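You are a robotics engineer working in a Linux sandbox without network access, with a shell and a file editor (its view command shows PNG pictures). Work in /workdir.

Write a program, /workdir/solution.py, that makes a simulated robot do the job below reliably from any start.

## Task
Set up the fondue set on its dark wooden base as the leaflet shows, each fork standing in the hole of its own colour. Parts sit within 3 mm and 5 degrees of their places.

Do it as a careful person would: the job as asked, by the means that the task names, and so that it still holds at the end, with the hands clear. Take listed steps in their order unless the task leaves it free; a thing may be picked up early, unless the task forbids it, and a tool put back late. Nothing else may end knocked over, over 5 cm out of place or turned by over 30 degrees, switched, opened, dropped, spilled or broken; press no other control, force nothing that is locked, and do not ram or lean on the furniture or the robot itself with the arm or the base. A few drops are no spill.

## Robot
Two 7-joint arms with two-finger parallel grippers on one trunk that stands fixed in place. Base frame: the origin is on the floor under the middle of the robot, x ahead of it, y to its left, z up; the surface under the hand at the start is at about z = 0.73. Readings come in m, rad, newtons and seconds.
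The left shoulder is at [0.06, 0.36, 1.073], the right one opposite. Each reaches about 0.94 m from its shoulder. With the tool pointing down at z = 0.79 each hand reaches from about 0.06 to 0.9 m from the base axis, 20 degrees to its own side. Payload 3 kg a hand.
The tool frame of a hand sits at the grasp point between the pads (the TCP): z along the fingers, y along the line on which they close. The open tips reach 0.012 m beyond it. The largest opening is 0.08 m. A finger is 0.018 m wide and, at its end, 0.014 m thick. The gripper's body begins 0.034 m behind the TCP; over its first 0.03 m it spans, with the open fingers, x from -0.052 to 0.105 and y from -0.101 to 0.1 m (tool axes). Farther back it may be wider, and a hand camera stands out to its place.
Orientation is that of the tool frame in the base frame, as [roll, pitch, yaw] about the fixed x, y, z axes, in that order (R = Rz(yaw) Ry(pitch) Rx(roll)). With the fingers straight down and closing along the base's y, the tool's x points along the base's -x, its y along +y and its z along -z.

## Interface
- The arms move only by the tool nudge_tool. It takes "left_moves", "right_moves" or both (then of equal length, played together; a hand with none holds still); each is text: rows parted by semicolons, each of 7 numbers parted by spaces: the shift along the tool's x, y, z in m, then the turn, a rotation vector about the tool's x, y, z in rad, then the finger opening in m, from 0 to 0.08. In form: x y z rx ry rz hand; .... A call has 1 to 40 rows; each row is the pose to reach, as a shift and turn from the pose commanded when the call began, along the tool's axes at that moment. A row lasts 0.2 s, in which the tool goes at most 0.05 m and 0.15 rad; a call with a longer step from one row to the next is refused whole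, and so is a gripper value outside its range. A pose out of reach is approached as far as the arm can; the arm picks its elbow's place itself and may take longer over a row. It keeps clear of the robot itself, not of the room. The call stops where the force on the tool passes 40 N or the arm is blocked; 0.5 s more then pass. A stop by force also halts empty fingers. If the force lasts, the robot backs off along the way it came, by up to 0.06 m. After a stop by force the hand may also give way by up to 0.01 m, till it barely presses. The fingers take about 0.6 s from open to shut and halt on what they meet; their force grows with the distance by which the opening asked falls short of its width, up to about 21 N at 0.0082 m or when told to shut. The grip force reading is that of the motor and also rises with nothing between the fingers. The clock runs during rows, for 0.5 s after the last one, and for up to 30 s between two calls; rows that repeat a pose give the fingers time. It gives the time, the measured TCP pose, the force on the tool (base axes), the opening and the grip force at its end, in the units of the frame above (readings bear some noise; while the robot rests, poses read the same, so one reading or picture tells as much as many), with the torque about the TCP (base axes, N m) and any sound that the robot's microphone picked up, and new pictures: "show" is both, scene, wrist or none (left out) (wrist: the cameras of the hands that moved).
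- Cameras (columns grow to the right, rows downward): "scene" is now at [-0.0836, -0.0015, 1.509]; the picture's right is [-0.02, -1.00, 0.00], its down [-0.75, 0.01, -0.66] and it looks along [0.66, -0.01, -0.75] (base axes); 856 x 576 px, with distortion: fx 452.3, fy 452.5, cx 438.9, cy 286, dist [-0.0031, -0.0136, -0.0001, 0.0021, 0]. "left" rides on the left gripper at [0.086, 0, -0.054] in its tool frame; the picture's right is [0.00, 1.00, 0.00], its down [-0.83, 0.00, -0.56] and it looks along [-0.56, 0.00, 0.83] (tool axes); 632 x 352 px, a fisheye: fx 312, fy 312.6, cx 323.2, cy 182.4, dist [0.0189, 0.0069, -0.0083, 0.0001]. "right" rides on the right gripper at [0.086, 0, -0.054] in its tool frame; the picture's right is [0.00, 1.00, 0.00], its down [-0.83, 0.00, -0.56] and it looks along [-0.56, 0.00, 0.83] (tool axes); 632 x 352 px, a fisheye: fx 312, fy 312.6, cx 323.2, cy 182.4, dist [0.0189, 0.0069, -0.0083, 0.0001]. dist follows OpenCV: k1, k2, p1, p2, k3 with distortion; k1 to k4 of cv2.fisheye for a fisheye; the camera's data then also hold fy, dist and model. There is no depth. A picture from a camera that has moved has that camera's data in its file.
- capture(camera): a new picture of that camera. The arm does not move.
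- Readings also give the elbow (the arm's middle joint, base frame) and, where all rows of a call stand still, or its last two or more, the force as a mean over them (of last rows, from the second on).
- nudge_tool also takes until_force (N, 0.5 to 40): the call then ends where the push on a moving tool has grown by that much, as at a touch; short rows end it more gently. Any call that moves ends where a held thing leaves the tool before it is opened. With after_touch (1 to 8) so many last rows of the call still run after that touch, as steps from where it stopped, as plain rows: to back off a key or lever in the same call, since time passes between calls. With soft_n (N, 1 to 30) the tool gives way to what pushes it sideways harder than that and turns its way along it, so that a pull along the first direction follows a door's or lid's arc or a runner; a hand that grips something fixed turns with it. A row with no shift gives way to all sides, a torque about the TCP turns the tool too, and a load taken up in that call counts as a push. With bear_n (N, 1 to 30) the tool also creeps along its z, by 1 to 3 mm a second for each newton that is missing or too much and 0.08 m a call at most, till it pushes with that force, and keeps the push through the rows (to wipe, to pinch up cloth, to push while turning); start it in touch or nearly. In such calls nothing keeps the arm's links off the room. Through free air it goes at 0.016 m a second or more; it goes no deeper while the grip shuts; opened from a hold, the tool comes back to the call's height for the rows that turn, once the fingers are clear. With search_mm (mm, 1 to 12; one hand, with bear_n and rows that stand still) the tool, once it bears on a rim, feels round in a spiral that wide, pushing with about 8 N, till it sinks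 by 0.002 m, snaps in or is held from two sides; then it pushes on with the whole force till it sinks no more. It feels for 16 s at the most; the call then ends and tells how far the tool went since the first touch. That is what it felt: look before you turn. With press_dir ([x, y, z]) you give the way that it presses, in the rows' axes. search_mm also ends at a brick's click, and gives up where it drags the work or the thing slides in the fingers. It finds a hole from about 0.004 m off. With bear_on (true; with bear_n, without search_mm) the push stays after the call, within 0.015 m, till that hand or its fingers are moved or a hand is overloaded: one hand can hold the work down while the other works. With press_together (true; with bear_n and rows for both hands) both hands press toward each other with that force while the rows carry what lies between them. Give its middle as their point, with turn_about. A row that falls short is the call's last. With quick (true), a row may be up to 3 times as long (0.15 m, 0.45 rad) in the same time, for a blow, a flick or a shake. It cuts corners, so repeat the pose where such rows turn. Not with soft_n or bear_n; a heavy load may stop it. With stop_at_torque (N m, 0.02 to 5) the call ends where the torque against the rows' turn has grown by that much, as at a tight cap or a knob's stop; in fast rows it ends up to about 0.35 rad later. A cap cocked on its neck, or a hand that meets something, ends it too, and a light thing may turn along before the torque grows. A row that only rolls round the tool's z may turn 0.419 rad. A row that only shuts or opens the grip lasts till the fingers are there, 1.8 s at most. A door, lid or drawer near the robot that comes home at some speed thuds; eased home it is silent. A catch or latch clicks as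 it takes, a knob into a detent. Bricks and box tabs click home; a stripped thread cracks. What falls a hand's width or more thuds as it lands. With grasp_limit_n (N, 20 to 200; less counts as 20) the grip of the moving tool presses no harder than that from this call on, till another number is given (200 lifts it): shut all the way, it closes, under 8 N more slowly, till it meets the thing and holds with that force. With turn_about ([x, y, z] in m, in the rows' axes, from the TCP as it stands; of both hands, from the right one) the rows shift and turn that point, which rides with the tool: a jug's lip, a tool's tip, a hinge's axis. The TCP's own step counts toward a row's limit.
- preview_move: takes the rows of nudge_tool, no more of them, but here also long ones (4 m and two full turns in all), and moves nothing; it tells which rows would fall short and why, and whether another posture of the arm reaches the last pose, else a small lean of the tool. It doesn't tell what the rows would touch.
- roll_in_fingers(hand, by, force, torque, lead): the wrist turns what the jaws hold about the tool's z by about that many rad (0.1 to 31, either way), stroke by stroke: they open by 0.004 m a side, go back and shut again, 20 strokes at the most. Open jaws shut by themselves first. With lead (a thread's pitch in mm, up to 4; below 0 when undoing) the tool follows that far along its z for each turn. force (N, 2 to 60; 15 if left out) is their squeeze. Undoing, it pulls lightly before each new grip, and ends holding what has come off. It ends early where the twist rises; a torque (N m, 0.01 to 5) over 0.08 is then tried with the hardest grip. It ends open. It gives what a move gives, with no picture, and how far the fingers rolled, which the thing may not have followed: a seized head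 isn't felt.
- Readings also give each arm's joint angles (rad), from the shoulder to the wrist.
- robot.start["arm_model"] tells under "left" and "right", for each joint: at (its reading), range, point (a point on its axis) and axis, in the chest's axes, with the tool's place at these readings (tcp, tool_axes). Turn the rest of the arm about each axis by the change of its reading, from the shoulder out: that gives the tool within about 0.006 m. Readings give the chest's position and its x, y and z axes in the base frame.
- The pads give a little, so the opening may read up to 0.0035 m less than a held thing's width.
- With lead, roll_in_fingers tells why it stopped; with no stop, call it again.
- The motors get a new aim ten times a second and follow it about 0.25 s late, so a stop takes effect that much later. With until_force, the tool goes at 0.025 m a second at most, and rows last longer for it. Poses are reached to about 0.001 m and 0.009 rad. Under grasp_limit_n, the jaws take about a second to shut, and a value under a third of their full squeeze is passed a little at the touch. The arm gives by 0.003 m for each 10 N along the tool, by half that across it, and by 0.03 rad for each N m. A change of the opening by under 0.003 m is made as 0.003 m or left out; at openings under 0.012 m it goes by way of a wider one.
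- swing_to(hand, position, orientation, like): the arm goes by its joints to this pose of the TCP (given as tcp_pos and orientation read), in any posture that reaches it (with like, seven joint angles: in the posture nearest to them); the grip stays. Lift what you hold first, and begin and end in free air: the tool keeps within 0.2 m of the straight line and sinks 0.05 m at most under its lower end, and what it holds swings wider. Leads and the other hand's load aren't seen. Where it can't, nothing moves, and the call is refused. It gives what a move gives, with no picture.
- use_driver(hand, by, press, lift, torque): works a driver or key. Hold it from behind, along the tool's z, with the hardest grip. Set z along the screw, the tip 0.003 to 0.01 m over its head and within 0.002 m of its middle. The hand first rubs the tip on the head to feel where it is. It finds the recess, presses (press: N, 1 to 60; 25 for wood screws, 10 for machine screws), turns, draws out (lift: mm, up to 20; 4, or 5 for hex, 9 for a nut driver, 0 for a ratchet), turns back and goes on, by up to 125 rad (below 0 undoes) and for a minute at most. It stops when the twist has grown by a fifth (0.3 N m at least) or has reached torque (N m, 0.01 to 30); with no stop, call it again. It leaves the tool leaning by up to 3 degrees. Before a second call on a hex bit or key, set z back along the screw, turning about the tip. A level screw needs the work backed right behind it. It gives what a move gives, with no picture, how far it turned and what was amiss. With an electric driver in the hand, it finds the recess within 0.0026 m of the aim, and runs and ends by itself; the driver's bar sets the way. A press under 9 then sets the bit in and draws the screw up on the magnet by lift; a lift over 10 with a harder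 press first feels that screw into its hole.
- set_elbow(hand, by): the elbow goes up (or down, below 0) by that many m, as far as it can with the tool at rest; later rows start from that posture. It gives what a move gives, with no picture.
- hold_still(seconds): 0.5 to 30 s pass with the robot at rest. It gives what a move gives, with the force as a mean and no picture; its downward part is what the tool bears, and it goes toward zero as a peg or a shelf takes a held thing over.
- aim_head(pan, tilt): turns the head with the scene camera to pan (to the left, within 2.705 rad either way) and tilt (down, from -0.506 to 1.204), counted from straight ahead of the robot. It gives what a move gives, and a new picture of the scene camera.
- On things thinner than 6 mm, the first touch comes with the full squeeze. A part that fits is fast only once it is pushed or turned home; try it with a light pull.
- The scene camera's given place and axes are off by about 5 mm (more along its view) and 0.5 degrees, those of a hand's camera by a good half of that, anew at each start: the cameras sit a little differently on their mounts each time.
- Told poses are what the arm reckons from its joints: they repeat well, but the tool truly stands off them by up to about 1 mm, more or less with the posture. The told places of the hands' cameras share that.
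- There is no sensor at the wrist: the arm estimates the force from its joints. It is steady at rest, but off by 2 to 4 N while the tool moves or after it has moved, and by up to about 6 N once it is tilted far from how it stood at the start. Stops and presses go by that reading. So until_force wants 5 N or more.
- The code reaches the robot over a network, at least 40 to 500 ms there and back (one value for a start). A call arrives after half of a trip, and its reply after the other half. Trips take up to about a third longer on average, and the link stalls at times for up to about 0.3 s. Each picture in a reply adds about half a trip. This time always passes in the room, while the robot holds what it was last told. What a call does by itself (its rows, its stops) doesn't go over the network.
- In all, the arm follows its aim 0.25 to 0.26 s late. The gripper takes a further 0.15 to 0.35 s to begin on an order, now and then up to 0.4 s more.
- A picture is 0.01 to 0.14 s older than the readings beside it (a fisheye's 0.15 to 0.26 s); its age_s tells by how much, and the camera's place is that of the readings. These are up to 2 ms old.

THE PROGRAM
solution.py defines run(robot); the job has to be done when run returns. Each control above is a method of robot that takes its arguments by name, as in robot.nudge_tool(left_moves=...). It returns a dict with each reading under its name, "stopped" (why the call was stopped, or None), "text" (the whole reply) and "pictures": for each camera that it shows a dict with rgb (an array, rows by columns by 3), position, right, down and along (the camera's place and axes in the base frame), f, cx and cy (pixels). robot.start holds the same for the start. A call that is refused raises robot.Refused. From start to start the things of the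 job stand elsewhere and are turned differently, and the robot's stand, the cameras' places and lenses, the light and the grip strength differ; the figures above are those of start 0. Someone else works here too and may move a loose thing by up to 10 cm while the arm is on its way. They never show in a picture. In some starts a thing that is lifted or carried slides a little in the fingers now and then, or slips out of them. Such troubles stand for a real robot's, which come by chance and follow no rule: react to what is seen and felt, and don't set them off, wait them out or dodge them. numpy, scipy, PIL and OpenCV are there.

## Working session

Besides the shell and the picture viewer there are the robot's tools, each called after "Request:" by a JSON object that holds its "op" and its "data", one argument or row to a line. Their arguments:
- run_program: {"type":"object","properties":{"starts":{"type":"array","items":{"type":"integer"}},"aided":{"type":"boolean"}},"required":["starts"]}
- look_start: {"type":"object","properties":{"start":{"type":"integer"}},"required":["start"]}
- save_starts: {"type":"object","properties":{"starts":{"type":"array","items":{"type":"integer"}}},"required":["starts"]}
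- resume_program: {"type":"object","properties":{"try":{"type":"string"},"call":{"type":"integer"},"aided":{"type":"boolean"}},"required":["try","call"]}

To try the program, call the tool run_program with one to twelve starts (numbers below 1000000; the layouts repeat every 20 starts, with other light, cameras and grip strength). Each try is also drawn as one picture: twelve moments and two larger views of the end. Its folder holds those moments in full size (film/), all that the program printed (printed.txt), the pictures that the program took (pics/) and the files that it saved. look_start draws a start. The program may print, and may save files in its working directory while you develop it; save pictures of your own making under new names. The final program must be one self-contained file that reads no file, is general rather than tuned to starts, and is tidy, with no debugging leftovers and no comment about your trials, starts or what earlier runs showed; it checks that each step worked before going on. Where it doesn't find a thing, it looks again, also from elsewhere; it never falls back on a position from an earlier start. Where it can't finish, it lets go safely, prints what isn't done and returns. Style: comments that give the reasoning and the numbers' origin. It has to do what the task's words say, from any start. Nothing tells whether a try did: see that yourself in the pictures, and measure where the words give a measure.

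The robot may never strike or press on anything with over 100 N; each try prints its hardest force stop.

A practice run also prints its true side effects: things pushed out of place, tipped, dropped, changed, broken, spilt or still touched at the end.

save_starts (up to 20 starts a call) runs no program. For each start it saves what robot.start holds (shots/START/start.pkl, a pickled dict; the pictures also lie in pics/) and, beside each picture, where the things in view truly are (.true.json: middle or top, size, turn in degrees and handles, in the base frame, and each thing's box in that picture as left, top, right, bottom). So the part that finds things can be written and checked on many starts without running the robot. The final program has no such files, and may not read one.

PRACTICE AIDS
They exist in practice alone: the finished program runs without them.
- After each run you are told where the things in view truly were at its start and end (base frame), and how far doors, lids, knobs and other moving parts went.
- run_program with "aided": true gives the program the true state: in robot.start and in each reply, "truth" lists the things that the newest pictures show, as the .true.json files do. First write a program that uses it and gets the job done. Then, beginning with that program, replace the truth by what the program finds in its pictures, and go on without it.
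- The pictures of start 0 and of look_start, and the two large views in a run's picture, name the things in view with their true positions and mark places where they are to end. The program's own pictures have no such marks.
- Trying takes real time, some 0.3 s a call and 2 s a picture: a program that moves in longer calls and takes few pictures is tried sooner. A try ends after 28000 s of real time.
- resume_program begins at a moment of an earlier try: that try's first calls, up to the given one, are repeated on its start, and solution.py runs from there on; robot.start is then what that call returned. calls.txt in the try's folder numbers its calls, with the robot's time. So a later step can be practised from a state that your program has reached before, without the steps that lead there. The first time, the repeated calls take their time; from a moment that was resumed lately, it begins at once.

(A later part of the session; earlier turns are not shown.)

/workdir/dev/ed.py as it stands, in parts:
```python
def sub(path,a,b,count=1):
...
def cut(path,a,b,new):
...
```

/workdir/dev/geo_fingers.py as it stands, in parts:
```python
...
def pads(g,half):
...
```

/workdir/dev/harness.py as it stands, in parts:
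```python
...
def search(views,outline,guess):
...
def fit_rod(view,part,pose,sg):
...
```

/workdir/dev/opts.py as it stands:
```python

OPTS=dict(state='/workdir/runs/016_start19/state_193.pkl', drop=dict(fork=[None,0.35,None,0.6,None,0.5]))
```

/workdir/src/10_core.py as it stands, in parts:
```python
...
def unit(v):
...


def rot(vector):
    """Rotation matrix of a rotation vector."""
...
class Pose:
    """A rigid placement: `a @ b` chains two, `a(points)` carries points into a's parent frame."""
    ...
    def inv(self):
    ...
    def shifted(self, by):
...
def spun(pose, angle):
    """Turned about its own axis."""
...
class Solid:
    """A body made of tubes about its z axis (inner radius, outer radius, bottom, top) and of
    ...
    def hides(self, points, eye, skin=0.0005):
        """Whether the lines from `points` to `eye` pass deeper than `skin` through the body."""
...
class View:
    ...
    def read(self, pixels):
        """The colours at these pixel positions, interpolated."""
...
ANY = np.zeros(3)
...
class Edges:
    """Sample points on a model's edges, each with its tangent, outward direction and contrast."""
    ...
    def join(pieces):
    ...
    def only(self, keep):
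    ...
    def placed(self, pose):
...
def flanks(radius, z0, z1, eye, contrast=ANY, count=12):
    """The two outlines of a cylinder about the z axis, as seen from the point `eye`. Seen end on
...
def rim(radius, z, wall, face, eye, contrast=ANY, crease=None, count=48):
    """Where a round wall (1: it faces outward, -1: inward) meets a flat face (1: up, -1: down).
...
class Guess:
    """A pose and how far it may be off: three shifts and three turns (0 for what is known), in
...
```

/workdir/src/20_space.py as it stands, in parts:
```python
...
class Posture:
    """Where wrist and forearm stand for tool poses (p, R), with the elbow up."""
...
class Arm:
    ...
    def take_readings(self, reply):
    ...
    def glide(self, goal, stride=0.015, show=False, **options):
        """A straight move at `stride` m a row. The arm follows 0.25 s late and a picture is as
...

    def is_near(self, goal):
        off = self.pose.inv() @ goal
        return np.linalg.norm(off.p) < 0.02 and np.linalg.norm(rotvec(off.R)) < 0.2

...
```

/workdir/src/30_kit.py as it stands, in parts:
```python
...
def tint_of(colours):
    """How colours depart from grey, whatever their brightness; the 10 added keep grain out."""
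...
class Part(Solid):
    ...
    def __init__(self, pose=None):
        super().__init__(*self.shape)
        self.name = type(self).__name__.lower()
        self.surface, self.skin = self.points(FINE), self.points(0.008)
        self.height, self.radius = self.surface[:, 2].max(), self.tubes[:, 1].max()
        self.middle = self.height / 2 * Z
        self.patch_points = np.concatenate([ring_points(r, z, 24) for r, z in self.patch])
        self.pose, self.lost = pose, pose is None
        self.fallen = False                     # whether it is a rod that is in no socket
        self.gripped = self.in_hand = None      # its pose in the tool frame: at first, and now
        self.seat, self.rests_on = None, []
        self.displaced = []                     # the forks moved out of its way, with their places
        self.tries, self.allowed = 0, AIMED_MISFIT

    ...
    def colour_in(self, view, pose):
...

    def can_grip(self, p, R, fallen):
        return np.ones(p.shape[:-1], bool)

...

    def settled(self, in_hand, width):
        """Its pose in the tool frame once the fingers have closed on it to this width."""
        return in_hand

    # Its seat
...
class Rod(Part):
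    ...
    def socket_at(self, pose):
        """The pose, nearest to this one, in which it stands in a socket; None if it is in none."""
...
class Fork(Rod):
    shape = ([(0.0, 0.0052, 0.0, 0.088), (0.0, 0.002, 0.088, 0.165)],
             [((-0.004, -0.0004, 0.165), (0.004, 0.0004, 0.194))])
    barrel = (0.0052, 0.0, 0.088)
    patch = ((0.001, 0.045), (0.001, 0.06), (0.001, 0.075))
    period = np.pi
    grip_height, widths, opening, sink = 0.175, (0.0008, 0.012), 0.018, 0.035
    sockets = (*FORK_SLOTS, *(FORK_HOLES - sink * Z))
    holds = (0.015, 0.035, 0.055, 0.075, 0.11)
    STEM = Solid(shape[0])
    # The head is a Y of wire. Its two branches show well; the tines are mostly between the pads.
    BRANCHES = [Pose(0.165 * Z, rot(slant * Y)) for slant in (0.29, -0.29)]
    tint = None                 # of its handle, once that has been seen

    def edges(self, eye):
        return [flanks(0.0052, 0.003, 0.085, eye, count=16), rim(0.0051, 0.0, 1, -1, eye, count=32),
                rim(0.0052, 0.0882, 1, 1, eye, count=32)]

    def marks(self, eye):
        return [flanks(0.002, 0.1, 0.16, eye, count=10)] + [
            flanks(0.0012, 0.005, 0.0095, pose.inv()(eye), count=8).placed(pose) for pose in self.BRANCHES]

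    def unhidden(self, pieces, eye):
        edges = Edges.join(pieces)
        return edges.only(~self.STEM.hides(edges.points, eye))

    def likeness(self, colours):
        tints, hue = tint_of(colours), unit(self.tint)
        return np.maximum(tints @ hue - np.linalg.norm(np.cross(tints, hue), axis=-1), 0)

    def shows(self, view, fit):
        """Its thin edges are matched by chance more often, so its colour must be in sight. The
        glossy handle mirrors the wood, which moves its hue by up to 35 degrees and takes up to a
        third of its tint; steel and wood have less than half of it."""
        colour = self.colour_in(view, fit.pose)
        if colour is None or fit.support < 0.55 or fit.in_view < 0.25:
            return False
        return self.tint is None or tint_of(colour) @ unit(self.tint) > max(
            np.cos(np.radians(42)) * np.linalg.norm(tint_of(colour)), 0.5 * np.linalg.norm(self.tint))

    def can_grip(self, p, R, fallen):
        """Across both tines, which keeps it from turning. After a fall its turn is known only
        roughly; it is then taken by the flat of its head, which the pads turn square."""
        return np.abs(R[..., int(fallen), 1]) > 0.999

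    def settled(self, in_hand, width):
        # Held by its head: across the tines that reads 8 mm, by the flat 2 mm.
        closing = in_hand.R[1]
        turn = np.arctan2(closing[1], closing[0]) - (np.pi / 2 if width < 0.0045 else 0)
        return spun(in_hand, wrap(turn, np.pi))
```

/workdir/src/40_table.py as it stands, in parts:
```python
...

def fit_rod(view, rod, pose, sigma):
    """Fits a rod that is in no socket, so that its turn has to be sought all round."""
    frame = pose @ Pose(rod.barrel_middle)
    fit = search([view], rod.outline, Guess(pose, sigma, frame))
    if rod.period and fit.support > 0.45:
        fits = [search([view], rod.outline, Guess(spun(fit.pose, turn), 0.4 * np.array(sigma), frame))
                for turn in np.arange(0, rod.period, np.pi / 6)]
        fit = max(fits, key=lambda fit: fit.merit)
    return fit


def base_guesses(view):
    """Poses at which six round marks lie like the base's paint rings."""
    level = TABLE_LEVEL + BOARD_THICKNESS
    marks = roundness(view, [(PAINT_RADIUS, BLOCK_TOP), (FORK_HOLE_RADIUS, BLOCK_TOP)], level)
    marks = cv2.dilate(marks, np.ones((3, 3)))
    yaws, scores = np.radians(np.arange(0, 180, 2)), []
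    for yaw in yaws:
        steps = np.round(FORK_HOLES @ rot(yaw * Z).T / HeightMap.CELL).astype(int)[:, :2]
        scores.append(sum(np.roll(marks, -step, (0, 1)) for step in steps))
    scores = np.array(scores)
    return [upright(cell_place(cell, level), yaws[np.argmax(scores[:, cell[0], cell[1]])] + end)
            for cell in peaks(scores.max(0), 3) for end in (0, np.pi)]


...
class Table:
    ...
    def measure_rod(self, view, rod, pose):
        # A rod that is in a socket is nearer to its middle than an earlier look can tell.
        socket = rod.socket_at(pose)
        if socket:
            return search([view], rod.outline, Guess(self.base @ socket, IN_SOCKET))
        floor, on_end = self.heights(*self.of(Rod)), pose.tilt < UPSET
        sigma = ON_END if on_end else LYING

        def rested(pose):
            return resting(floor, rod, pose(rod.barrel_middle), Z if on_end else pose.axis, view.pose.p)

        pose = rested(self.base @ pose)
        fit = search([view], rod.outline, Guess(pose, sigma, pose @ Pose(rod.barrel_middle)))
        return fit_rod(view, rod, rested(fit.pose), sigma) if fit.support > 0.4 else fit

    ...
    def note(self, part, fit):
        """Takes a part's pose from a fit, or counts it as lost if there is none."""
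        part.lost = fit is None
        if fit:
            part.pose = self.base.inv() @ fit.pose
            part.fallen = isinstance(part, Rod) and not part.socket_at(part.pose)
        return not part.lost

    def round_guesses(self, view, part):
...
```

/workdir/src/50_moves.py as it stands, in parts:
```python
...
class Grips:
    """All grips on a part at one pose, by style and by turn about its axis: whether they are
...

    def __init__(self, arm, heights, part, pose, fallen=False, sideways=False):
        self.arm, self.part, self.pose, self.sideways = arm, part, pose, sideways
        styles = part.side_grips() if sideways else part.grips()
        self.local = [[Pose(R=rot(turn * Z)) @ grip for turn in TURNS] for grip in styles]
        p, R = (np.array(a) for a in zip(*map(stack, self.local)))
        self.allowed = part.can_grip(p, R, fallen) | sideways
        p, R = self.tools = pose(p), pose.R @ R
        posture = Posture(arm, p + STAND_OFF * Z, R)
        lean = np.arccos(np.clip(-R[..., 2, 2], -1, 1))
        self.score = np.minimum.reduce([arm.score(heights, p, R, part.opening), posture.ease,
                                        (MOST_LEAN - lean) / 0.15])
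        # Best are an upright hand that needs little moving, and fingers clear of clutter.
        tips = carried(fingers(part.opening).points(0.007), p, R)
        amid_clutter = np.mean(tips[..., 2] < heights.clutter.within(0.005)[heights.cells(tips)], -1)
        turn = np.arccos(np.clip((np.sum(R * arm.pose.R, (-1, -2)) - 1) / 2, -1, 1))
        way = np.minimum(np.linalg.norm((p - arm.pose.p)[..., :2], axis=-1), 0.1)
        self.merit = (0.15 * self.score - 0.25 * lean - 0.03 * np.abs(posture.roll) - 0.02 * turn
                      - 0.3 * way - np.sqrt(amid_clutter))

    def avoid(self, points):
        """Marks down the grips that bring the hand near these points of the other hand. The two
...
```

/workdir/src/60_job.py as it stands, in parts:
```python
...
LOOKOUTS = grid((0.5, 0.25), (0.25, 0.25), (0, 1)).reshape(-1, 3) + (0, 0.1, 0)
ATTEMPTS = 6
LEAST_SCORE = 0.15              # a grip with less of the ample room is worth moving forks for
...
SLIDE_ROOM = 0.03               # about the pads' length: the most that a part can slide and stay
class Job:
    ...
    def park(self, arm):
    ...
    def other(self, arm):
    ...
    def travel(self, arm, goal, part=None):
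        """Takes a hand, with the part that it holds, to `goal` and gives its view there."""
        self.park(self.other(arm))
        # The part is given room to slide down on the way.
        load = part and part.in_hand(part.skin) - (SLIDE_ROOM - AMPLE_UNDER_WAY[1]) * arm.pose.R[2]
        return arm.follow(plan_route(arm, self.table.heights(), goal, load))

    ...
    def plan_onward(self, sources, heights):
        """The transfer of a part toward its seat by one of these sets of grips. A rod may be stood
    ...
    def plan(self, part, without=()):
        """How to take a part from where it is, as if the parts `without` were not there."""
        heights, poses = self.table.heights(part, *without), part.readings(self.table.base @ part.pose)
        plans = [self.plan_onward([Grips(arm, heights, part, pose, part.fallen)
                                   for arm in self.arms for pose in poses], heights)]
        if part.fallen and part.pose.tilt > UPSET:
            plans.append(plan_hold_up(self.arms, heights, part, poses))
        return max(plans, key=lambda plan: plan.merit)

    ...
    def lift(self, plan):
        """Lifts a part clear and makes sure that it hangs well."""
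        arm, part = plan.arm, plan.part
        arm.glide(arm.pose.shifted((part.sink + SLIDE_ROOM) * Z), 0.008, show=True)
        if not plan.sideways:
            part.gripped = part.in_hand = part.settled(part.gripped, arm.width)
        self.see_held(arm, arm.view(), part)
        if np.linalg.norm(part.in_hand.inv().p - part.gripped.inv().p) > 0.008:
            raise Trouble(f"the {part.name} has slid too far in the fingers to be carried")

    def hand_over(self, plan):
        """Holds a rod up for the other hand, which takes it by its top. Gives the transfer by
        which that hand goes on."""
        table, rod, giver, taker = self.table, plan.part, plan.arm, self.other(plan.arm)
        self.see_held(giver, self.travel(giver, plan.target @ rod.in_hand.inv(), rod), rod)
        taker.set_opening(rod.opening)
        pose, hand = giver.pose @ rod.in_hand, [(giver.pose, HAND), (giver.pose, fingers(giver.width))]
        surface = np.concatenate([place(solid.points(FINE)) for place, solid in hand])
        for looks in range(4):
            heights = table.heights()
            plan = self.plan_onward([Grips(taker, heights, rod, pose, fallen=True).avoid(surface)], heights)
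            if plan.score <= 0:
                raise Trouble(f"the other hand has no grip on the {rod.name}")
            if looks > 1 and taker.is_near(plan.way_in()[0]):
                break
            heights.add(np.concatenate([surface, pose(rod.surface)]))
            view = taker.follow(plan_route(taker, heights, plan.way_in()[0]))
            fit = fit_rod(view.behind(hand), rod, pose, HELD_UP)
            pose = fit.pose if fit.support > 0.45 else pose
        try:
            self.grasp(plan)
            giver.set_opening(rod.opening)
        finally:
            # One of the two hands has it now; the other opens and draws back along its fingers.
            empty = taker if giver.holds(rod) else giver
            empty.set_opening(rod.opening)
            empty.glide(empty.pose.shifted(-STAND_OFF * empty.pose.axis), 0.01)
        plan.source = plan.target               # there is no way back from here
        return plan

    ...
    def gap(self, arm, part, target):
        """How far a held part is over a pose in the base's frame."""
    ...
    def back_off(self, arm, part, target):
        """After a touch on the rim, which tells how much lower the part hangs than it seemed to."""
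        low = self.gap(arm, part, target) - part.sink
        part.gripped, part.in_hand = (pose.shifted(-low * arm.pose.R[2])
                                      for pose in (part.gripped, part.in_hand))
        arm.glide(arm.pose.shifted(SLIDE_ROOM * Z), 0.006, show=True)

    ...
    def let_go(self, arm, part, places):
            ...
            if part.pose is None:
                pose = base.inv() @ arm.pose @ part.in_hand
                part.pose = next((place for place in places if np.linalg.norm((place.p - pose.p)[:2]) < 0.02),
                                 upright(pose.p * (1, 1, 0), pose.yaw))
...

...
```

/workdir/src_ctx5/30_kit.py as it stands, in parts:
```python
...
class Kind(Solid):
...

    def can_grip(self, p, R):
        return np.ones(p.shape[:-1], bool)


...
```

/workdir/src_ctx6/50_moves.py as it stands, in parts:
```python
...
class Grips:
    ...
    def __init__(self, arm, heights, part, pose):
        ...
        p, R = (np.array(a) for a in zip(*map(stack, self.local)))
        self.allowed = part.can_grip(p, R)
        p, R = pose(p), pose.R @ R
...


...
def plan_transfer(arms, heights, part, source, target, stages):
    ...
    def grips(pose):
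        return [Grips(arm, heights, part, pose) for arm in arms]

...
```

```bash
cd /workdir; cat dev/harness.py dev/ed.py dev/build.sh dev/show.sh; ls runs dev
```

```text
# ======================= DEV HARNESS (not part of the final program) =======================
import pickle, time, traceback, json, os
np.set_printoptions(suppress=True, linewidth=220)
_NAMES={'burner cup':Cup,'burner crown':Crown,'stand leg':Leg,'pot ring':Ring,'cheese pot':Pot,'splash collar':Collar,'fondue fork':Fork}
def _mm(v,n=1): return np.round(np.asarray(v,float)*1e3,n)
def _elbow(r,side):
    a=[a for a in _J.arms if a.side==side][0]; R=Rotation.from_euler('xyz',r[side+'_orientation']).as_matrix(); d=np.array(r[side+'_elbow'])-Posture(a,np.array(r[side+'_tcp_pos']),R).elbow
    return 'e%d/%d'%(np.linalg.norm(d)*1e3,d[2]*1e3)
class _Proxy:
    def __init__(s,robot): s.r=robot; s.start=robot.start; s.Refused=robot.Refused; s.n=0; s.log=[]; s.truth=robot.start.get('truth'); s.save(('start',{},robot.start))
    def save(s,c):
        r=dict(c[2]); r['pictures']={k:dict(p,rgb=cv2.imencode('.png',np.asarray(p['rgb']))[1].tobytes()) for k,p in (r.get('pictures') or {}).items()}
        with open('calls_%02d.pkl'%(s.n//60),'ab') as f: pickle.dump((c[0],c[1],r),f)
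    def __getattr__(s,name):
        def call(**k):
            s.n+=1; r=getattr(s.r,name)(**k); s.save((name,k,r))
            if r.get('truth'): s.truth=r['truth']
            s.last=r
            side='left' if 'left_moves' in k else 'right' if 'right_moves' in k else None
            if side:
                o={a:b for a,b in k.items() if 'moves' not in a and a!='press_dir'}
                extra=r['text'] if (r['stopped'] and 'as much as was asked' not in r['stopped']) or 'search_mm' in k or 'out of reach' in r['text'] or 'hear' in r['text'] or 'sound' in r['text'] else ''
                print('   #%d t%.0f %s rows %d %s -> p %s F %s w %.1f %s %s'%(s.n,r['clock'],side[0].upper(),k[side+'_moves'].count(';')+1,o,_mm(r[side+'_tcp_pos']),np.round(r[side+'_contact_force'],1),r[side+'_gripper_width']*1e3,('TOUCH ' if r['stopped'] else '')+_elbow(r,side),extra[:420].replace('\n',' | ')),flush=True)
            else: print('   #%d %s %s'%(s.n,name,k),flush=True)
            return r
        return call
_P=None;_J=None;_V=[]
def _kind_of(outline): return getattr(outline,'__self__',None)
_search=search
_Q=[None];_MUTE=[False]
def _log(fit,v,k,guess,tag=''):
    name=k.name if k else 'base'; g=guess.at(np.zeros(6)); t=''
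    if k and _P.truth:
        c=fit.pose(k.middle); T=[u for u in _P.truth if _NAMES.get(u['name']) is type(k)]
        if T: u=min(T,key=lambda u:np.linalg.norm(c-u['centre'])); t='| vs truth %s tilt %.1f yaw %.1f'%(_mm(c-u['centre']),u['tilt'],u['yaw'])
    if k and k.period: a,b=k.marks_found(v,fit.pose); tag+=' marks %.2f/%d'%(a/max(b,1),b)
    if k and not k.shows(v,fit): tag+=' NOSHOW'
    print('      fit[%d] %s sup %.2f view %.2f p %s d %s tilt %.1f yaw %.1f%s %s'%(len(_V),name,fit.support,fit.in_view,_mm(fit.pose.p),_mm(fit.pose.p-g.p),np.degrees(fit.pose.tilt),np.degrees(fit.pose.yaw),tag,t),flush=True)
    _V.append(0); pickle.dump(dict(call=_P.n,name=name,tint=getattr(k,'tint',None),support=fit.support,pose=(fit.pose.p,fit.pose.R),guess=(g.p,g.R),sigma=guess.sigma,frame=(guess.frame.p,guess.frame.R),cam=(v.pose.p,v.pose.R),screens=[(p.p,p.R,so.tubes,so.boxes) for p,so in v.screens]),_FF); _FF.flush()
def search(views,outline,guess):
    fit=_search(views,outline,guess); v=views[0]; k=_kind_of(outline)
    if v.fisheye and (k or outline is base_marks):
        if _Q[0] is not None: _Q[0].append((fit,v,k,guess))
        else: _log(fit,v,k,guess)
    return fit
_fr=fit_round
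def fit_round(view,part,pose,*a):
    old,_Q[0]=_Q[0],[]
    try: fit=_fr(view,part,pose,*a)
    finally: _Q[0]=old
    if view.fisheye and old is None: _log(fit,view,part,Guess(pose,np.ones(6)))
    return fit
_sh=Job.see_held
def _see(s,arm,view,part,**k):
    _Q[0]=q=[]; old=part.in_hand
    try: _sh(s,arm,view,part,**k)
    finally: _Q[0]=None
    pose=arm.pose@part.in_hand; b=max(q,key=lambda f:f[0].merit)[0]
    _log(rate(view,part.outline,pose),view,part,Guess(arm.pose@old,np.ones(6)),' %s tcp %s best %.2f %s'%('kept' if part.in_hand is old else 'held',_mm(part.in_hand.inv().p),b.support,_mm(b.pose.p-pose.p)))
Job.see_held=_see
_plan=Job.plan
def _show(pl,tag): print('   %s %s %s score %.2f merit %.2f lean %.0f%s grip %s target %s'%(tag,pl.part.name,pl.arm.side,pl.score,pl.merit,np.degrees(np.arccos(-pl.tool.axis[2])),' SIDE' if pl.sideways else '',_mm((pl.source.inv()@pl.tool).p,0),_mm((_J.table.base.inv()@pl.target).p,0)))
def _pl(s,*a,**k): pl=_plan(s,*a,**k); _show(pl,'plan'); return pl
Job.plan=_pl
_grasp=Job.grasp
def _gr(s,pl): _show(pl,'GRASP'); _grasp(s,pl)
Job.grasp=_gr
_find=Table.find
def _fi(s,view,part,*a):
    _Q[0]=[]; t=time.process_time(); _MUTE[0]=True
    try: ok=_find(s,view,part,*a)
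    finally: _Q[0]=None; _MUTE[0]=False
    print('   find %s %s %.0fs'%(part.name,ok,time.process_time()-t))
    if ok:
        v=view.behind(s.screens(part)); g=Guess(s.base@part.pose,np.full(6,1e-5)); _log(refine([v],part.outline,g,reaches=(1.5,)),v,part,g,' FOUND')
    return ok
Table.find=_fi
_ff=fit_rod
def fit_rod(view,part,pose,sg):
    old,_Q[0]=_Q[0],[]
    try: fit=_ff(view,part,pose,sg)
    finally: _Q[0]=old
    if old is None: _log(fit,view,part,Guess(pose,np.ones(6)),' loose')
    return fit
# ---- practice drops: OPTS['drop'] maps a part's name to the shares of its carries at which the fingers open
_COUNT={}
_follow=Arm.follow
_insert=Job.insert
_DROP=[None]
def _ins(s,arm,part,target):
    q=OPTS.get('drop',{}).get(part.name,[]); n=_COUNT.get(part.name,0)
    if part.tries==1 and not part.fallen:
        _COUNT[part.name]=n+1
        if n<len(q) and q[n] is not None: _DROP[0]=q[n]
    _insert(s,arm,part,target)
def _fo(arm,route):
    if _DROP[0] is None or arm.opening: return _follow(arm,route)
    share,_DROP[0]=_DROP[0],None; k=max(int(share*len(route)),1); arm.run(route[:k]); w=arm.width
    arm.opening=min(w+.014,.08); arm.run(straight([arm.pose,route[min(k+1,len(route)-1)]],.012)+[route[min(k+1,len(route)-1)]]*2); arm.set_opening(0.0)
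    print('PRACTICE DROP'); raise Trouble('practice drop')
Job.insert=_ins; Arm.follow=_fo
_lay=Job.lay_out_steps
def _l(s):
    _lay(s)
    if OPTS.get('only'): s.steps=[p for i,p in enumerate(s.steps) if i in OPTS['only']]
Job.lay_out_steps=_l
def _pz(p): return None if p is None else (p.p,p.R)
def _zp(p): return None if p is None else Pose(*p)
_carry=Job.carry
def _ca(s,part):
    T=s.table; ix=T.parts.index
    pickle.dump(dict(base=_pz(T.base),leaflet=_pz(T.leaflet),clutter=T.clutter,head=_pz(s.head_error),arms=[(_pz(a.mount_error),a.opening) for a in s.arms],steps=[ix(p) for p in s.steps],
        parts=[dict(kind=type(p).__name__,pose=_pz(p.pose),seat=_pz(p.seat),tint=getattr(p,'tint',None),allowed=p.allowed,lost=p.lost,fallen=p.fallen,rests=[ix(q) for q in p.rests_on]) for p in T.parts]),open('state_%03d.pkl'%_P.n,'wb'))
    _carry(s,part)
Job.carry=_ca
def _restore(s,path):
    d=pickle.load(open(path,'rb')); T=s.table=Table(_zp(d['base']),Pose()); T.leaflet=_zp(d['leaflet']); T.clutter=d['clutter']; s.head_error=_zp(d['head'])
    for a,(m,o) in zip(s.arms,d['arms']): a.mount_error=_zp(m); a.opening=o
    T.parts=[globals()[q['kind']](_zp(q['pose'])) for q in d['parts']]
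    for p,q in zip(T.parts,d['parts']): p.seat=_zp(q['seat']); p.tint=q['tint']; p.allowed=q['allowed']; p.lost=q['lost']; p.fallen=q['fallen']; p.rests_on=[T.parts[i] for i in q['rests']]
    s.steps=[T.parts[i] for i in d['steps']]
if OPTS.get('state'):
    def _w(s):
        _restore(s,OPTS['state'])
        for p in s.steps[:OPTS.get('upto',14)]:
            try: s.assemble([p])
            except Trouble as t: print('GAVE UP',t)
    Job.work=_w
elif OPTS.get('only'):
    def _w(s):
        s.survey(); s.lay_out_steps(); s.assemble(s.steps)
    Job.work=_w
def _trace(name):
    f=getattr(Job,name)
    def g(s,*a,**k):
        print('%s %s'%(name.upper(),' '.join(x.name for x in a if isinstance(x,Part))),flush=True); r=f(s,*a,**k)
        if name in('carry',):
            p=[x for x in a if isinstance(x,Part)][0]
            if p.pose is not None and p.seat is not None: o=p.seat.inv()@p.pose; print('   => %s off %s tilt %.1f yaw %.1f misfit %s'%(p.name,_mm(o(p.middle)-p.middle),np.degrees(o.tilt),np.degrees(o.yaw),round(p.misfit,2)))
        return r
    setattr(Job,name,g)
for _n in('survey','seek','assign_forks','hand_over','put_back','insert','carry','review','stand'):
    if hasattr(Job,_n): _trace(_n)
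_init=Job.__init__
def _i(s,r):
    global _J; _J=s; _init(s,r)
Job.__init__=_i
_cal=Arm.calibrate
def _c(s): _cal(s); print('   calib',s.side,'%.2f'%s.mount_support,_mm(s.mount_error.p),np.round(rotvec(s.mount_error.R),4))
Arm.calibrate=_c
_T=[]
def _ti(s,*a): Exception.__init__(s,*a); _T.append('#%d %s'%(_P.n,str(a[0])[:70]))
Trouble.__init__=_ti
_run=run
def run(robot):
    global _P,_FF
    import sys; out=sys.stdout; sys.stdout=open('log.txt','w')
    _P=_Proxy(robot); _FF=open('fits.pkl','wb'); t=time.time(); tb=''
    try: _run(_P)
    except Exception: tb=traceback.format_exc(); print(tb)
    print('END calls %d real %.0f s cpu %.0f s'%(_P.n,time.time()-t,time.process_time()))
    sys.stdout.close(); sys.stdout=out
    print(tb[-700:],'TROUBLES',_T,'misfits',' '.join('%s%.1f'%(p.name[:2],p.misfit) for p in _J.steps),[l for l in open('log.txt') if l.startswith('Not done')])
def sub(path,a,b,count=1):
    s=open(path).read(); assert a in s,(path,a[:60]); open(path,'w').write(s.replace(a,b,count))
def cut(path,a,b,new):
    s=open(path).read(); i=s.index(a); j=s.index(b,i) if b else len(s); open(path,'w').write(s[:i]+new+s[j:])
C,S,K,T,M,J=['/workdir/src/%s.py'%n for n in ('10_core','20_space','30_kit','40_table','50_moves','60_job')]
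#!/bin/bash
# build.sh [final] : concatenates src (+ harness unless final) into solution.py
cd /workdir; cat src/*.py > solution.py; [ "$1" = final ] || cat dev/opts.py dev/harness.py >> solution.py
python -m py_compile solution.py && wc -l solution.py
#!/bin/bash
# show.sh RUN FROM TO [width]: log between call numbers, without base fits
awk -v a=$2 -v b=$3 '/^   #[0-9]+/{n=substr($1,2)+0} n>=a && n<=b' /workdir/runs/$1/log.txt | grep -v "^      fit.* base sup 0.[6789]\|base sup 1.00" | grep -v "^ *$" | sed "s/'until_force': /uf/; s/'show': 'wrist'/pic/; s/  */ /g" | cut -c1-${4:-175}
dev:
aided1.py
build.sh
cam.py
ed.py
geo_base.py
geo_fingers.py
geo_parts.py
geo_view.py
harness.py
lib.py
lib0.py
logmont.py
mont.py
opts.py
potdata.py
shapefit.py
show.sh
t_dead.py
t_find.py
t_findfork.py
t_fork.py
t_fork2.py
t_hand.py
t_outl.py
t_parts.py
t_plan.py
t_pot.py
t_wrist.py
v.py

runs:
002_start1
003_start4
004_start24
005_start24
006_start0
007_start0
009_start0
010_start0
010_start8
011_start1
011_start2
011_start3
011_start8
012_start4
013_start3
014_start1
014_start19
014_start4
014_start8
015_start0
016_start1
016_start19
016_start4
017_start19
```

```bash
cd /workdir; cat /tmp/h3.py; cat dev/lib.py; cat dev/v.py; nproc; free -g
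```

```text
exec(open('/workdir/dev/lib.py').read())
run='017_start19'; C=calls_of(run); F=fits_of(run)
def mk(mode,branches):
    class Fk(Fork):
        def edges(self,eye):
            c=-unit(self.tint)
            return [flanks(0.0052,0.003,0.085,eye,c if mode>2 else ANY,count=16), rim(0.0051,0.0,1,-1,eye,c if mode>0 else ANY,count=32), rim(0.0052,0.0882,1,1,eye,c if mode>1 else ANY,count=32)]
        def marks(self,eye): return Fork.marks(self,eye)[:None if branches else 1]
    return Fk()
res={}
for i,f in enumerate(F):
    if f['name']!='fork': continue
    name,k,r=C[f['call']]; side='left' if 'left_moves' in k else 'right'; w=r[side+'_gripper_width']
    if not .001<w<.009: continue
    v=view_of(C,f); pose=Pose(*f['pose']); tool=pose_of(r,side)
    if np.linalg.norm(pose(.175*Z)-tool.p)>.02: continue
    T=[t for t in r['truth'] if t['name']=='fondue fork']; t=min(T,key=lambda t:np.linalg.norm(pose(.097*Z)-t['centre']))
    top=tool.p+(0 if i>=129 else 1)*(pose(.175*Z)-tool.p); ax=unit(top-t['centre']); R=swing(pose.axis,ax)@pose.R; g=Pose(top-.175*ax,R)
    across=unit(np.cross(tool.R[:,1],g.axis)); frame=Pose(tool.p,np.column_stack([across,np.cross(g.axis,across),g.axis]))
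    line_='%3d #%3d w%.1f gap %3.0f '%(i,f['call'],w*1e3,(g.p[2]-.784)*1e3)
    for mode in range(4):
        p=mk(mode,w>.005); p.tint=f['tint']; G=Guess(g,IN_FINGERS,frame); fs=[refine([v],p.outline,G,np.array([x,0,0,0,a,0.])) for a in np.arange(-.08,.081,.02) for x in (-.003,0,.003)]; fit=max(fs,key=lambda f:f.merit); wrong=max([q.merit for q in fs if np.linalg.norm(q.pose.p-g.p)>.003],default=0); d=frame.R.T@(fit.pose(.097*Z)-t['centre'])
        line_+='| %.2f %5.1f wr %.2f '%(fit.support,d[0]*1e3,wrong); res.setdefault(mode,[]).append(d[:2])
    print(line_,np.round(f['tint'],1))
for m in res: print(m,np.std(res[m],0)*1e3,np.abs(res[m]).max(0)*1e3)
import pickle,sys,glob,json,time
from PIL import Image,ImageDraw
for f in sorted(glob.glob('/workdir/src/*.py')): exec(compile(open(f).read(),f,'exec'))
CUP,CROWN,LEG,RING,POT,COLLAR,FORK=Cup(),Crown(),Leg(),Ring(),Pot(),Collar(),Fork()
np.set_printoptions(suppress=True,linewidth=200)
def mm(v,n=1): return np.round(np.asarray(v)*1e3,n)
def matched(v,outline,pose,reach=2):
    e,n,_=edges_in_sight(v,outline,pose); P=v.project(pose(e.points)); f,w=match_edges(v,P,n,e.contrast,reach); return e,P,n,f,w
def overlay(v,items,size=600,pad=12,box=None):
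    M=[matched(v,o,p) for o,p in items]; U=np.concatenate([m[1] for m in M]) if M else []
    if box is None:
        lo,hi=(U.min(0)-pad,U.max(0)+pad) if len(U) else (np.zeros(2),np.array(v.rgb.shape[1::-1])); c=(lo+hi)/2; h=(hi-lo).max()/2; box=[int(c[0]-h),int(c[1]-h),int(c[0]-h)+int(2*h),int(c[1]-h)+int(2*h)]
    k=size/(box[2]-box[0]); im=Image.fromarray(v.rgb.astype(np.uint8)).crop(box).resize((size,int(k*(box[3]-box[1]))),Image.BICUBIC); D=ImageDraw.Draw(im)
    r=1.3 if k>1.5 else .6
    for e,P,n,f,w in M:
        for u,o in zip(P,(w>0.3)&(np.abs(np.sum((f-P)*n,1))<1)): x,y=(u+.5-box[:2])*k; D.ellipse((x-r,y-r,x+r,y+r),fill=(0,255,0) if o else (255,0,255))
    return im.rotate(180) if v.fisheye else im
def sheet(ims,cols,out='/tmp/a.png',tags=None):
    w=max(i.width for i in ims);h=max(i.height for i in ims); W=Image.new('RGB',(w*cols,h*-(-len(ims)//cols)))
    for k,i in enumerate(ims):
        if tags: ImageDraw.Draw(i).text((3,3),str(tags[k]),fill=(255,255,0))
        W.paste(i,((k%cols)*w,(k//cols)*h))
    W.save(out)
class FakeRobot:
    def __init__(s,start): s.start=start; s.Refused=KeyError
def start_of(n): return pickle.load(open(f'/workdir/shots/{n}/start.pkl','rb'))
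def truth_of(n):
    T=[]
    for c in ['scene','left','right']:
        for t in json.load(open(f'/workdir/shots/{n}/pics/000_{c}.true.json'))['things']:
            if not any(u['name']==t['name'] and u['centre']==t['centre'] for u in T): T.append(t)
    return T
NAMES={'burner cup':CUP,'burner crown':CROWN,'stand leg':LEG,'pot ring':RING,'cheese pot':POT,'splash collar':COLLAR,'fondue fork':FORK}
def piece_fit(obs,kind,fixed=()):
    """obs: (view,pose). Joint fit of a radial and axial offset per outline piece, poses free."""
    rows=[];n=len(kind.edges(Z)); J=[];r=[];W=[];cnt=np.zeros(n)
    for oi,(v,pose) in enumerate(obs):
        eye=pose.inv()(v.pose.p)
        for pi,pc in enumerate(kind.edges(eye)):
            pc=pc.only(~kind.hides(pc.points,eye)); e,P,nn,f,w=matched(v,lambda _:pc,pose,3)
            if not len(P): continue
            d=np.sum((f-P)*nn,1); j=np.zeros((len(P),2*n+6*len(obs))); s=lambda q:np.sum((v.project(q)-P)*nn,1)/1e-5
            j[:,2*pi]=s(pose(e.points+1e-5*unit(e.outward*[1,1,0]))); j[:,2*pi+1]=s(pose(e.points+1e-5*Z))
            for a in range(6): j[:,2*n+6*oi+a]=s(pose.stepped(1e-5*np.eye(6)[a])(e.points))
            J.append(j);r.append(d);W.append(w);cnt[pi]+=len(d); rows+= [pi]*len(d)
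    J=np.concatenate(J);r=np.concatenate(r);W=np.concatenate(W);rows=np.array(rows); x=np.zeros(J.shape[1])
    sg=np.r_[np.full(2*n,.002),np.tile([.003,.003,.003,.05,.05,.05],len(obs))]; sg[list(fixed)]=1e-6
    for sc in (2,1.5,1,.7,.5,.5):
        w=W/(1+((r-J@x)/sc)**2)**2; x=np.linalg.solve(J.T@(w[:,None]*J)+np.diag(sg**-2.),J.T@(w*r))
    for pi in range(n): m=rows==pi; print('   piece',pi,'out %+.2f z %+.2f'%tuple(x[2*pi:2*pi+2]*1e3),'n',m.sum(),'sup %.2f'%np.mean(W[m]*(np.abs(r-J@x)[m]<1)),'mad %.2f'%np.median(np.abs(r-J@x)[m]))
def true_base(n):
    T=truth_of(n%20)+truth_of(n%20+20); b=[t for t in T if t['name']=='pot ring'][0]
    return upright([*b['centre'][:2],0.739],np.radians(b['yaw']))@Pose([0.33,0.018,0])
def true_things(n):
    T=[]
    for t in truth_of(n%20)+truth_of(n%20+20):
        if not any(u['name']==t['name'] and np.linalg.norm(np.subtract(u['centre'],t['centre']))<.01 for u in T): T.append(t)
    return T
def calls_of(run):
    out=[]
    for n in sorted(glob.glob(f'/workdir/runs/{run}/calls_*.pkl')):
        f=open(n,'rb')
        while True:
            try: out.append(pickle.load(f))
            except EOFError: break
    for c in out:
        for p in c[2]['pictures'].values(): p['rgb']=cv2.imdecode(np.frombuffer(p['rgb'],np.uint8),-1)
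    return out
def fits_of(run):
    out=[];f=open(glob.glob(f'/workdir/runs/{run}/fits.pkl')[0],'rb')
    while True:
        try: out.append(pickle.load(f))
        except EOFError: return out
def pose_of(r,s): return Pose(r[s+'_tcp_pos'],Rotation.from_euler('xyz',r[s+'_orientation']).as_matrix())
def view_of(C,f):
    r=C[f['call']][2]; cam=Pose(*f['cam']); pic=min((p for k,p in r['pictures'].items()),key=lambda p:np.linalg.norm(p['position']-cam.p)); v=View(pic); v.pose=cam
    v.screens=[(Pose(p,R),Solid(t,b)) for p,R,t,b in f['screens']]; return v
KINDS={k.name:k for k in NAMES.values()}
def part_of(f):
    k=type(KINDS[f['name']])()
    if f.get('tint') is not None: k.tint=f['tint']
    return k
def outline_of(f): return base_marks if f['name']=='base' else part_of(f).outline
def guess_of(f): return Guess(Pose(*f['guess']),f['sigma'],Pose(*f['frame']))
import sys
exec(open('/workdir/dev/lib.py').read())
run=sys.argv[1]; idx=eval(sys.argv[2]); C=calls_of(run); F=fits_of(run)
ims=[]
for i in idx:
    f=F[i]; v=view_of(C,f); ims.append(overlay(v,[(outline_of(f),Pose(*f['pose']))],size=int(sys.argv[3]) if len(sys.argv)>3 else 632,box=[0,0,632,352] if len(sys.argv)<=4 else None))
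sheet(ims,int(sys.argv[4]) if len(sys.argv)>4 else 2,tags=idx)
2
               total        used        free      shared  buff/cache   available
Mem:               3           0           3           0           0           3
Swap:              0           0           0
```

```bash
cd /workdir; grep -o " e[0-9]*/-\?[0-9]*" runs/017_start19/log.txt | tr -d '\n' | fold -w 200; echo; grep -n "GRASP\|=>" runs/017_start19/log.txt | cut -c1-150
```

```text
 e16/-1 e18/-1 e14/0 e14/0 e15/-1 e2/0 e3/0 e2/0 e2/0 e2/0 e2/0 e2/0 e22/-1 e25/-1 e25/-1 e21/-1 e5/0 e4/0 e4/0 e4/0 e12/0 e3/0 e0/0 e12/0 e12/0 e1/0 e2/0 e1/0 e2/0 e2/0 e1/0 e2/0 e2/0 e1/0 e1/0 e1/0 
e2/0 e1/0 e0/0 e0/0 e0/0 e0/0 e3/0 e5/0 e14/0 e13/0 e13/0 e0/0 e0/0 e0/0 e21/-1 e21/-1 e7/0 e7/0 e6/0 e7/0 e3/0 e3/0 e3/0 e4/0 e2/0 e38/-2 e28/-2 e41/-3 e41/-3 e31/-2 e65/-10 e55/-11 e54/-12 e54/-12 e
52/-11 e52/-11 e52/-11 e53/-10 e28/-1 e0/0 e37/-3 e37/-2 e19/0 e46/-3 e46/-3 e22/0 e58/-7 e63/-10 e63/-10 e63/-10 e54/-9 e3/0 e0/0 e15/-1 e7/0 e59/-8 e79/-15 e72/-14 e73/-14 e73/-13 e1/0 e13/0 e24/-1 
e23/0 e15/0 e15/0 e1/0 e41/-3 e21/-1 e75/-7 e22/-2 e22/-1 e23/-1 e25/-1 e25/-2 e25/-2 e21/-2 e3/0 e4/0 e4/0 e3/0 e25/-1 e26/-2 e26/-1 e28/-2 e27/-2 e27/-1 e24/-1 e1/0 e8/0 e8/0 e1/0 e13/0 e19/-1 e19/-
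1 e19/-1 e15/0 e24/-1 e27/-1 e19/0 e124/-38 e132/-41 e132/-41 e126/-39 e119/-36 e122/-36 e123/-37 e122/-37 e127/-40 e122/-37 e126/-39 e126/-39 e126/-39 e126/-39 e130/-40 e130/-41 e130/-41 e118/-35 e87
/-11
7:   GRASP fork right score 0.67 merit 0.71 lean 15 grip [ -0.  -0. 175.] target [-127.  -50.   10.]
28:   => fork off [ 0.   0.7 -0.1] tilt 0.3 yaw 0.0 misfit 0.25
34:   GRASP fork right score 0.67 merit 0.86 lean 0 grip [  0.   0. 175.] target [-127.    0.   10.]
59:   GRASP fork right score 0.90 merit 1.04 lean 8 grip [  0.   0. 175.] target [-127.   -0.   10.]
126:   GRASP fork right score 0.90 merit 0.96 lean 15 grip [  0.   0. 175.] target [-127.    0.   10.]
147:   => fork off [0.5 0.5 0. ] tilt 0.2 yaw 0.1 misfit 0.24
155:   GRASP fork left score 1.00 merit 0.82 lean 38 grip [  0.   0. 175.] target [-127.   50.   10.]
177:   => fork off [-0.6  0.5  0. ] tilt 0.3 yaw 180.0 misfit 0.25
189:   GRASP fork left score 1.00 merit 1.24 lean 0 grip [  0.   0. 175.] target [127. -50.  10.]
227:   GRASP fork right score 1.00 merit 0.99 lean 7 SIDE grip [10.  0. 55.] target [ 32. 158. 252.]
241:   GRASP fork left score 1.00 merit 1.01 lean 41 grip [  0.  -0. 175.] target [127. -50.  10.]
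265:   => fork off [ 0.2  0.1 -0. ] tilt 0.3 yaw -0.0 misfit 0.08
271:   GRASP fork left score 0.67 merit 0.87 lean 0 grip [  0.   0. 175.] target [127.   0.  10.]
292:   => fork off [0.2 0.  0. ] tilt 0.2 yaw -0.0 misfit 0.06
298:   GRASP fork left score 1.00 merit 1.24 lean 0 grip [ -0.   0. 175.] target [127.  50.  10.]
340:   GRASP fork right score 1.00 merit 1.22 lean 0 grip [  0.   0. 175.] target [127.  50.  10.]
380:   => fork off [-1.   0.1 -0.1] tilt 0.3 yaw -0.1 misfit 0.34
```

```bash
cd /workdir; cp -r src src_ctx8; cat > /tmp/e1.py <<'EOF'
exec(open('/workdir/dev/ed.py').read())
# --- kit
sub(K,"""        self.fallen = False                     # whether it is a rod that is in no socket
""","""        self.fallen = False                     # whether it is a rod that is in no socket
        self.askew = False                      # whether a mishap may have turned it unseen
""")
sub(K,"def can_grip(self, p, R, fallen):","def can_grip(self, p, R):",9)
sub(K,'''    def settled(self, in_hand, width):
        """Its pose in the tool frame once the fingers have closed on it to this width."""
        return in_hand
''','''    def feel_turn(self, width):
        """How far it is turned from what was thought, by the width at which it is held."""
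        return 0.0
''')
cut(K,"    STEM = Solid(shape[0])",None,'''    STEM = Solid(shape[0])
    # The head is a Y of wire. Its two branches show well; the tines are mostly between the pads.
    BRANCHES = [Pose(0.165 * Z, rot(slant * Y)) for slant in (0.29, -0.29)]
    HEAD = (0.0081, 0.0027)     # what the fingers read across both tines, and on their flat
    tint = None                 # of its handle, once that has been seen

    def edges(self, eye):
        # Held, it is seen against the holes and their paint, whose rims must not pass for its own.
        contrast = ANY if self.pose else -unit(self.tint)
        return [flanks(0.0052, 0.003, 0.085, eye, contrast, 16),
                rim(0.0051, 0.0, 1, -1, eye, contrast, count=32),
                rim(0.0052, 0.0882, 1, 1, eye, contrast, count=32)]

    def marks(self, eye):
        """Its steel: the shaft and, where its turn is known and the pads leave them free, the
        branches."""
        if self.askew:
            return [flanks(0.002, 0.1, 0.16, eye, count=16)]
        return [flanks(0.002, 0.1, 0.16, eye, count=10)] + [
            flanks(0.0012, 0.005, 0.0095, pose.inv()(eye), count=8).placed(pose) for pose in self.BRANCHES]

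    def unhidden(self, pieces, eye):
        edges = Edges.join(pieces)
        return edges.only(~self.STEM.hides(edges.points, eye))

    def likeness(self, colours):
        tints, hue = tint_of(colours), unit(self.tint)
        return np.maximum(tints @ hue - np.linalg.norm(np.cross(tints, hue), axis=-1), 0)

    def shows(self, view, fit):
        """Its thin edges are matched by chance more often, so its colour must be in sight. The
        glossy handle mirrors the wood, which moves its hue by up to 35 degrees and takes up to a
        third of its tint; steel and wood have less than half of it."""
        colour = self.colour_in(view, fit.pose)
        if colour is None or fit.support < (0.55 if self.pose else 0.45) or fit.in_view < 0.25:
            return False
        return self.tint is None or tint_of(colour) @ unit(self.tint) > max(
            np.cos(np.radians(42)) * np.linalg.norm(tint_of(colour)), 0.5 * np.linalg.norm(self.tint))

    def can_grip(self, p, R):
        """Across both tines, which keeps it from turning; if it may be askew, by their flat, as
        the pads then turn it square."""
        return np.abs(R[..., int(self.askew), 1]) > 0.999

    def readings(self, pose):
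        return [spun(pose, turn) for turn in np.arange(6 if self.fallen else 1) * np.pi / 6]

    def feel_turn(self, width):
        """Friction can hold the head skewed between the pads. Which way is not felt, so the two
        are tried in turn; from the width across the tines on, it is nearer to that than to flat."""
        across, flat = self.HEAD
        if not self.askew or width < flat + 0.0013:
            return 0.0
        if width > across - 0.0003:
            return np.pi / 2
        return (-1) ** self.tries * (np.arcsin(width / np.hypot(across, flat)) - np.arctan2(flat, across))
''')
# --- table
cut(T,"def fit_rod(view","def base_guesses",'''def fit_rod(view, rod, pose, sigma):
    """Fits a rod that is in no socket, and so may be turned about its barrel's middle."""
    return search([view], rod.outline, Guess(pose, sigma, pose @ Pose(rod.barrel_middle)))


''')
sub(T,"""        pose = rested(self.base @ pose)
        fit = search([view], rod.outline, Guess(pose, sigma, pose @ Pose(rod.barrel_middle)))
""","""        fit = fit_rod(view, rod, rested(self.base @ pose), sigma)
""")
sub(T,"""not part.socket_at(part.pose)
        return not part.lost""","""not part.socket_at(part.pose)
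        part.askew |= part.fallen
        return not part.lost""")
# --- moves
sub(M,"pose, fallen=False, sideways=False","pose, sideways=False")
sub(M,"part.can_grip(p, R, fallen)","part.can_grip(p, R)")
# --- arm
sub(S,'''    def is_near(self, goal):''','''    def raise_elbow(self):
        """The elbow can sink over many moves. From 2 cm on, that takes the wrist further from its
        reckoned place than the clearance allows for."""
        lack = Posture(self, self.pose.p, self.pose.R).elbow[2] - self.reply[self.side + "_elbow"][2]
        if lack > 0.02:
            with suppress(self.robot.Refused):
                self.take_readings(self.robot.set_elbow(hand=self.side, by=float(lack)))

    def is_near(self, goal):''')
# --- job
sub(J,"ATTEMPTS = 6","ATTEMPTS = 8")
sub(J,"""        self.park(self.other(arm))
        # The part""","""        self.park(self.other(arm))
        arm.raise_elbow()
        # The part""")
sub(J,"Grips(arm, heights, part, pose, part.fallen)","Grips(arm, heights, part, pose)")
sub(J,"""        if not plan.sideways:
            part.gripped = part.in_hand = part.settled(part.gripped, arm.width)
""","""        # One that is held askew goes on as it is, and is set right by the next grip.
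        turn = 0.0 if plan.sideways else part.feel_turn(arm.width)
        plan.source, plan.target = spun(plan.source, turn), spun(plan.target, turn)
        part.gripped = part.in_hand = spun(part.gripped, turn)
""")
sub(J,"""            plan = self.plan_onward([Grips(taker, heights, rod, pose, fallen=True).avoid(surface)], heights)
""","""            plan = self.plan_onward([Grips(taker, heights, rod, reading).avoid(surface)
                                     for reading in rod.readings(pose)], heights)
""")
cut(J,"        low = self.gap(arm, part, target) - part.sink","        arm.glide(arm.pose.shifted(SLIDE_ROOM","""        level = self.table.base(target.p)[2] + part.sink
        part.gripped, part.in_hand = (pose.shifted((level - arm.pose(pose.p)[2]) * arm.pose.R[2])
                                      for pose in (part.gripped, part.in_hand))
""")
sub(J,"""                pose = base.inv() @ arm.pose @ part.in_hand
""","""                pose, part.askew = base.inv() @ arm.pose @ part.in_hand, True
""")
H='/workdir/dev/harness.py'
sub(H,"fallen=p.fallen,","fallen=p.fallen,askew=p.askew,")
sub(H,"p.fallen=q['fallen'];","p.fallen=q['fallen']; p.askew=q.get('askew',False);")
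sub(H,"tint=getattr(k,'tint',None),","tint=getattr(k,'tint',None),askew=getattr(k,'askew',False),held=k is not None and k.pose is None,")
L='/workdir/dev/lib.py'
sub(L,"    return k\n","    k.askew=f.get('askew',False); k.pose=None if f.get('held') else Pose()\n    return k\n")
EOF
python /tmp/e1.py; dev/build.sh; grep -n "askew" src/*.py
```

```text
2288 solution.py
src/30_kit.py:110:        self.askew = False                      # whether a mishap may have turned it unseen
src/30_kit.py:362:        if self.askew:
src/30_kit.py:386:        """Across both tines, which keeps it from turning; if it may be askew, by their flat, as
src/30_kit.py:388:        return np.abs(R[..., int(self.askew), 1]) > 0.999
src/30_kit.py:397:        if not self.askew or width < flat + 0.0013:
src/40_table.py:253:        part.askew |= part.fallen
src/60_job.py:258:        # One that is held askew goes on as it is, and is set right by the next grip.
src/60_job.py:396:                pose, part.askew = base.inv() @ arm.pose @ part.in_hand, True
```

```bash
cd /workdir; cat dev/t_plan.py | head -40; printf '\nOPTS={}\n' > dev/opts.py; dev/build.sh
```

```text
exec(open('/workdir/dev/lib.py').read())
def world(n):
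    B=true_base(n); T=Table(B,B@upright([-.2,.327,-.009],np.pi))
    for t in true_things(n):
        k=NAMES.get(t['name'])
        if k and k.circles:
            R=rot(np.radians(t['yaw'])*Z)
            if t['tilt']>3: R=rot(B.R[:,0]*np.radians(t['tilt'])*(-1 if B.inv()(t['centre'])[1]>0.1 else 1))@R
            T.parts.append(type(k)(B.inv()@Pose(np.array(t['centre'])-R[:,2]*k.height/2,R)))
    T.parts+=[Leg(Pose(p)) for p in LEG_SLOTS]+[Fork(Pose(p)) for p in FORK_SLOTS]
    return T
if __name__=='__main__':
  for n in eval(sys.argv[1]):
    T=world(n); st=start_of(n); arms=[Arm(FakeRobot(st),s) for s in('left','right')]; F=T.of(Fork); out=[]; t0=time.time()
    steps=[(T.of(Cup)[0],(0,0,.01)),(T.of(Crown)[0],(0,0,.04))]+[(l,(*h[:2],.012)) for l,h in zip(T.of(Leg),LEG_HOLES[::-1])]+[(T.of(Ring)[0],(0,0,.09)),(T.of(Pot)[0],(0,0,.094)),(T.of(Collar)[0],(0,0,.168))]
    steps+=[(F[f],(*FORK_HOLES[h,:2],.015)) for f,h in (((4,2),(1,1),(5,0),(0,5),(3,4),(2,3)) if n!=4 else ((5,0),(1,1),(4,2),(2,3),(3,4),(0,5)))]
    for part,seat in steps:
        k=part; seat=Pose(seat)
        for again in range(3):
            H=T.heights(part)
            stages=[T.base@Pose(p) for p in [*FORK_SLOTS,*(FORK_HOLES[:3]-.03*Z)] if all(np.linalg.norm(f.pose.p-p)>.01 for f in F)] if isinstance(k,Fork) else []
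            pl=plan_transfer(arms,H,k,T.base@part.pose,T.base@seat,stages)
            if pl.score<=0: out.append(k.name+' NONE'); part.pose=seat; break
            pl.arm.pose=(T.base@part.pose@pl.grip).shifted(Z*(k.sink+.01)); pl.arm.width=k.grip_width
            try:
                r=plan_route(pl.arm,H,(pl.target@pl.grip).shifted(Z*(k.sink+.016)),pl.grip.inv()(k.skin)); p,R=stack(r); top=(r[np.argmax(p[:,2])]@pl.grip.inv()).p[2]-.739
            except Trouble: top=9
            part.pose=T.base.inv()@pl.target; done=np.linalg.norm(part.pose.p-seat.p)<.001
            out.append('%s%s %s%.1f/%.0f/%.0f'%(k.name[:3],'' if done else '*',pl.arm.side[0].upper(),pl.score,np.degrees(np.arccos(-pl.grip.axis[2])),top*100))
            if done: break
    print(n,mm(T.base.p[:2],0),' '.join(out),'%.0fs'%(time.time()-t0),flush=True)
2288 solution.py
```

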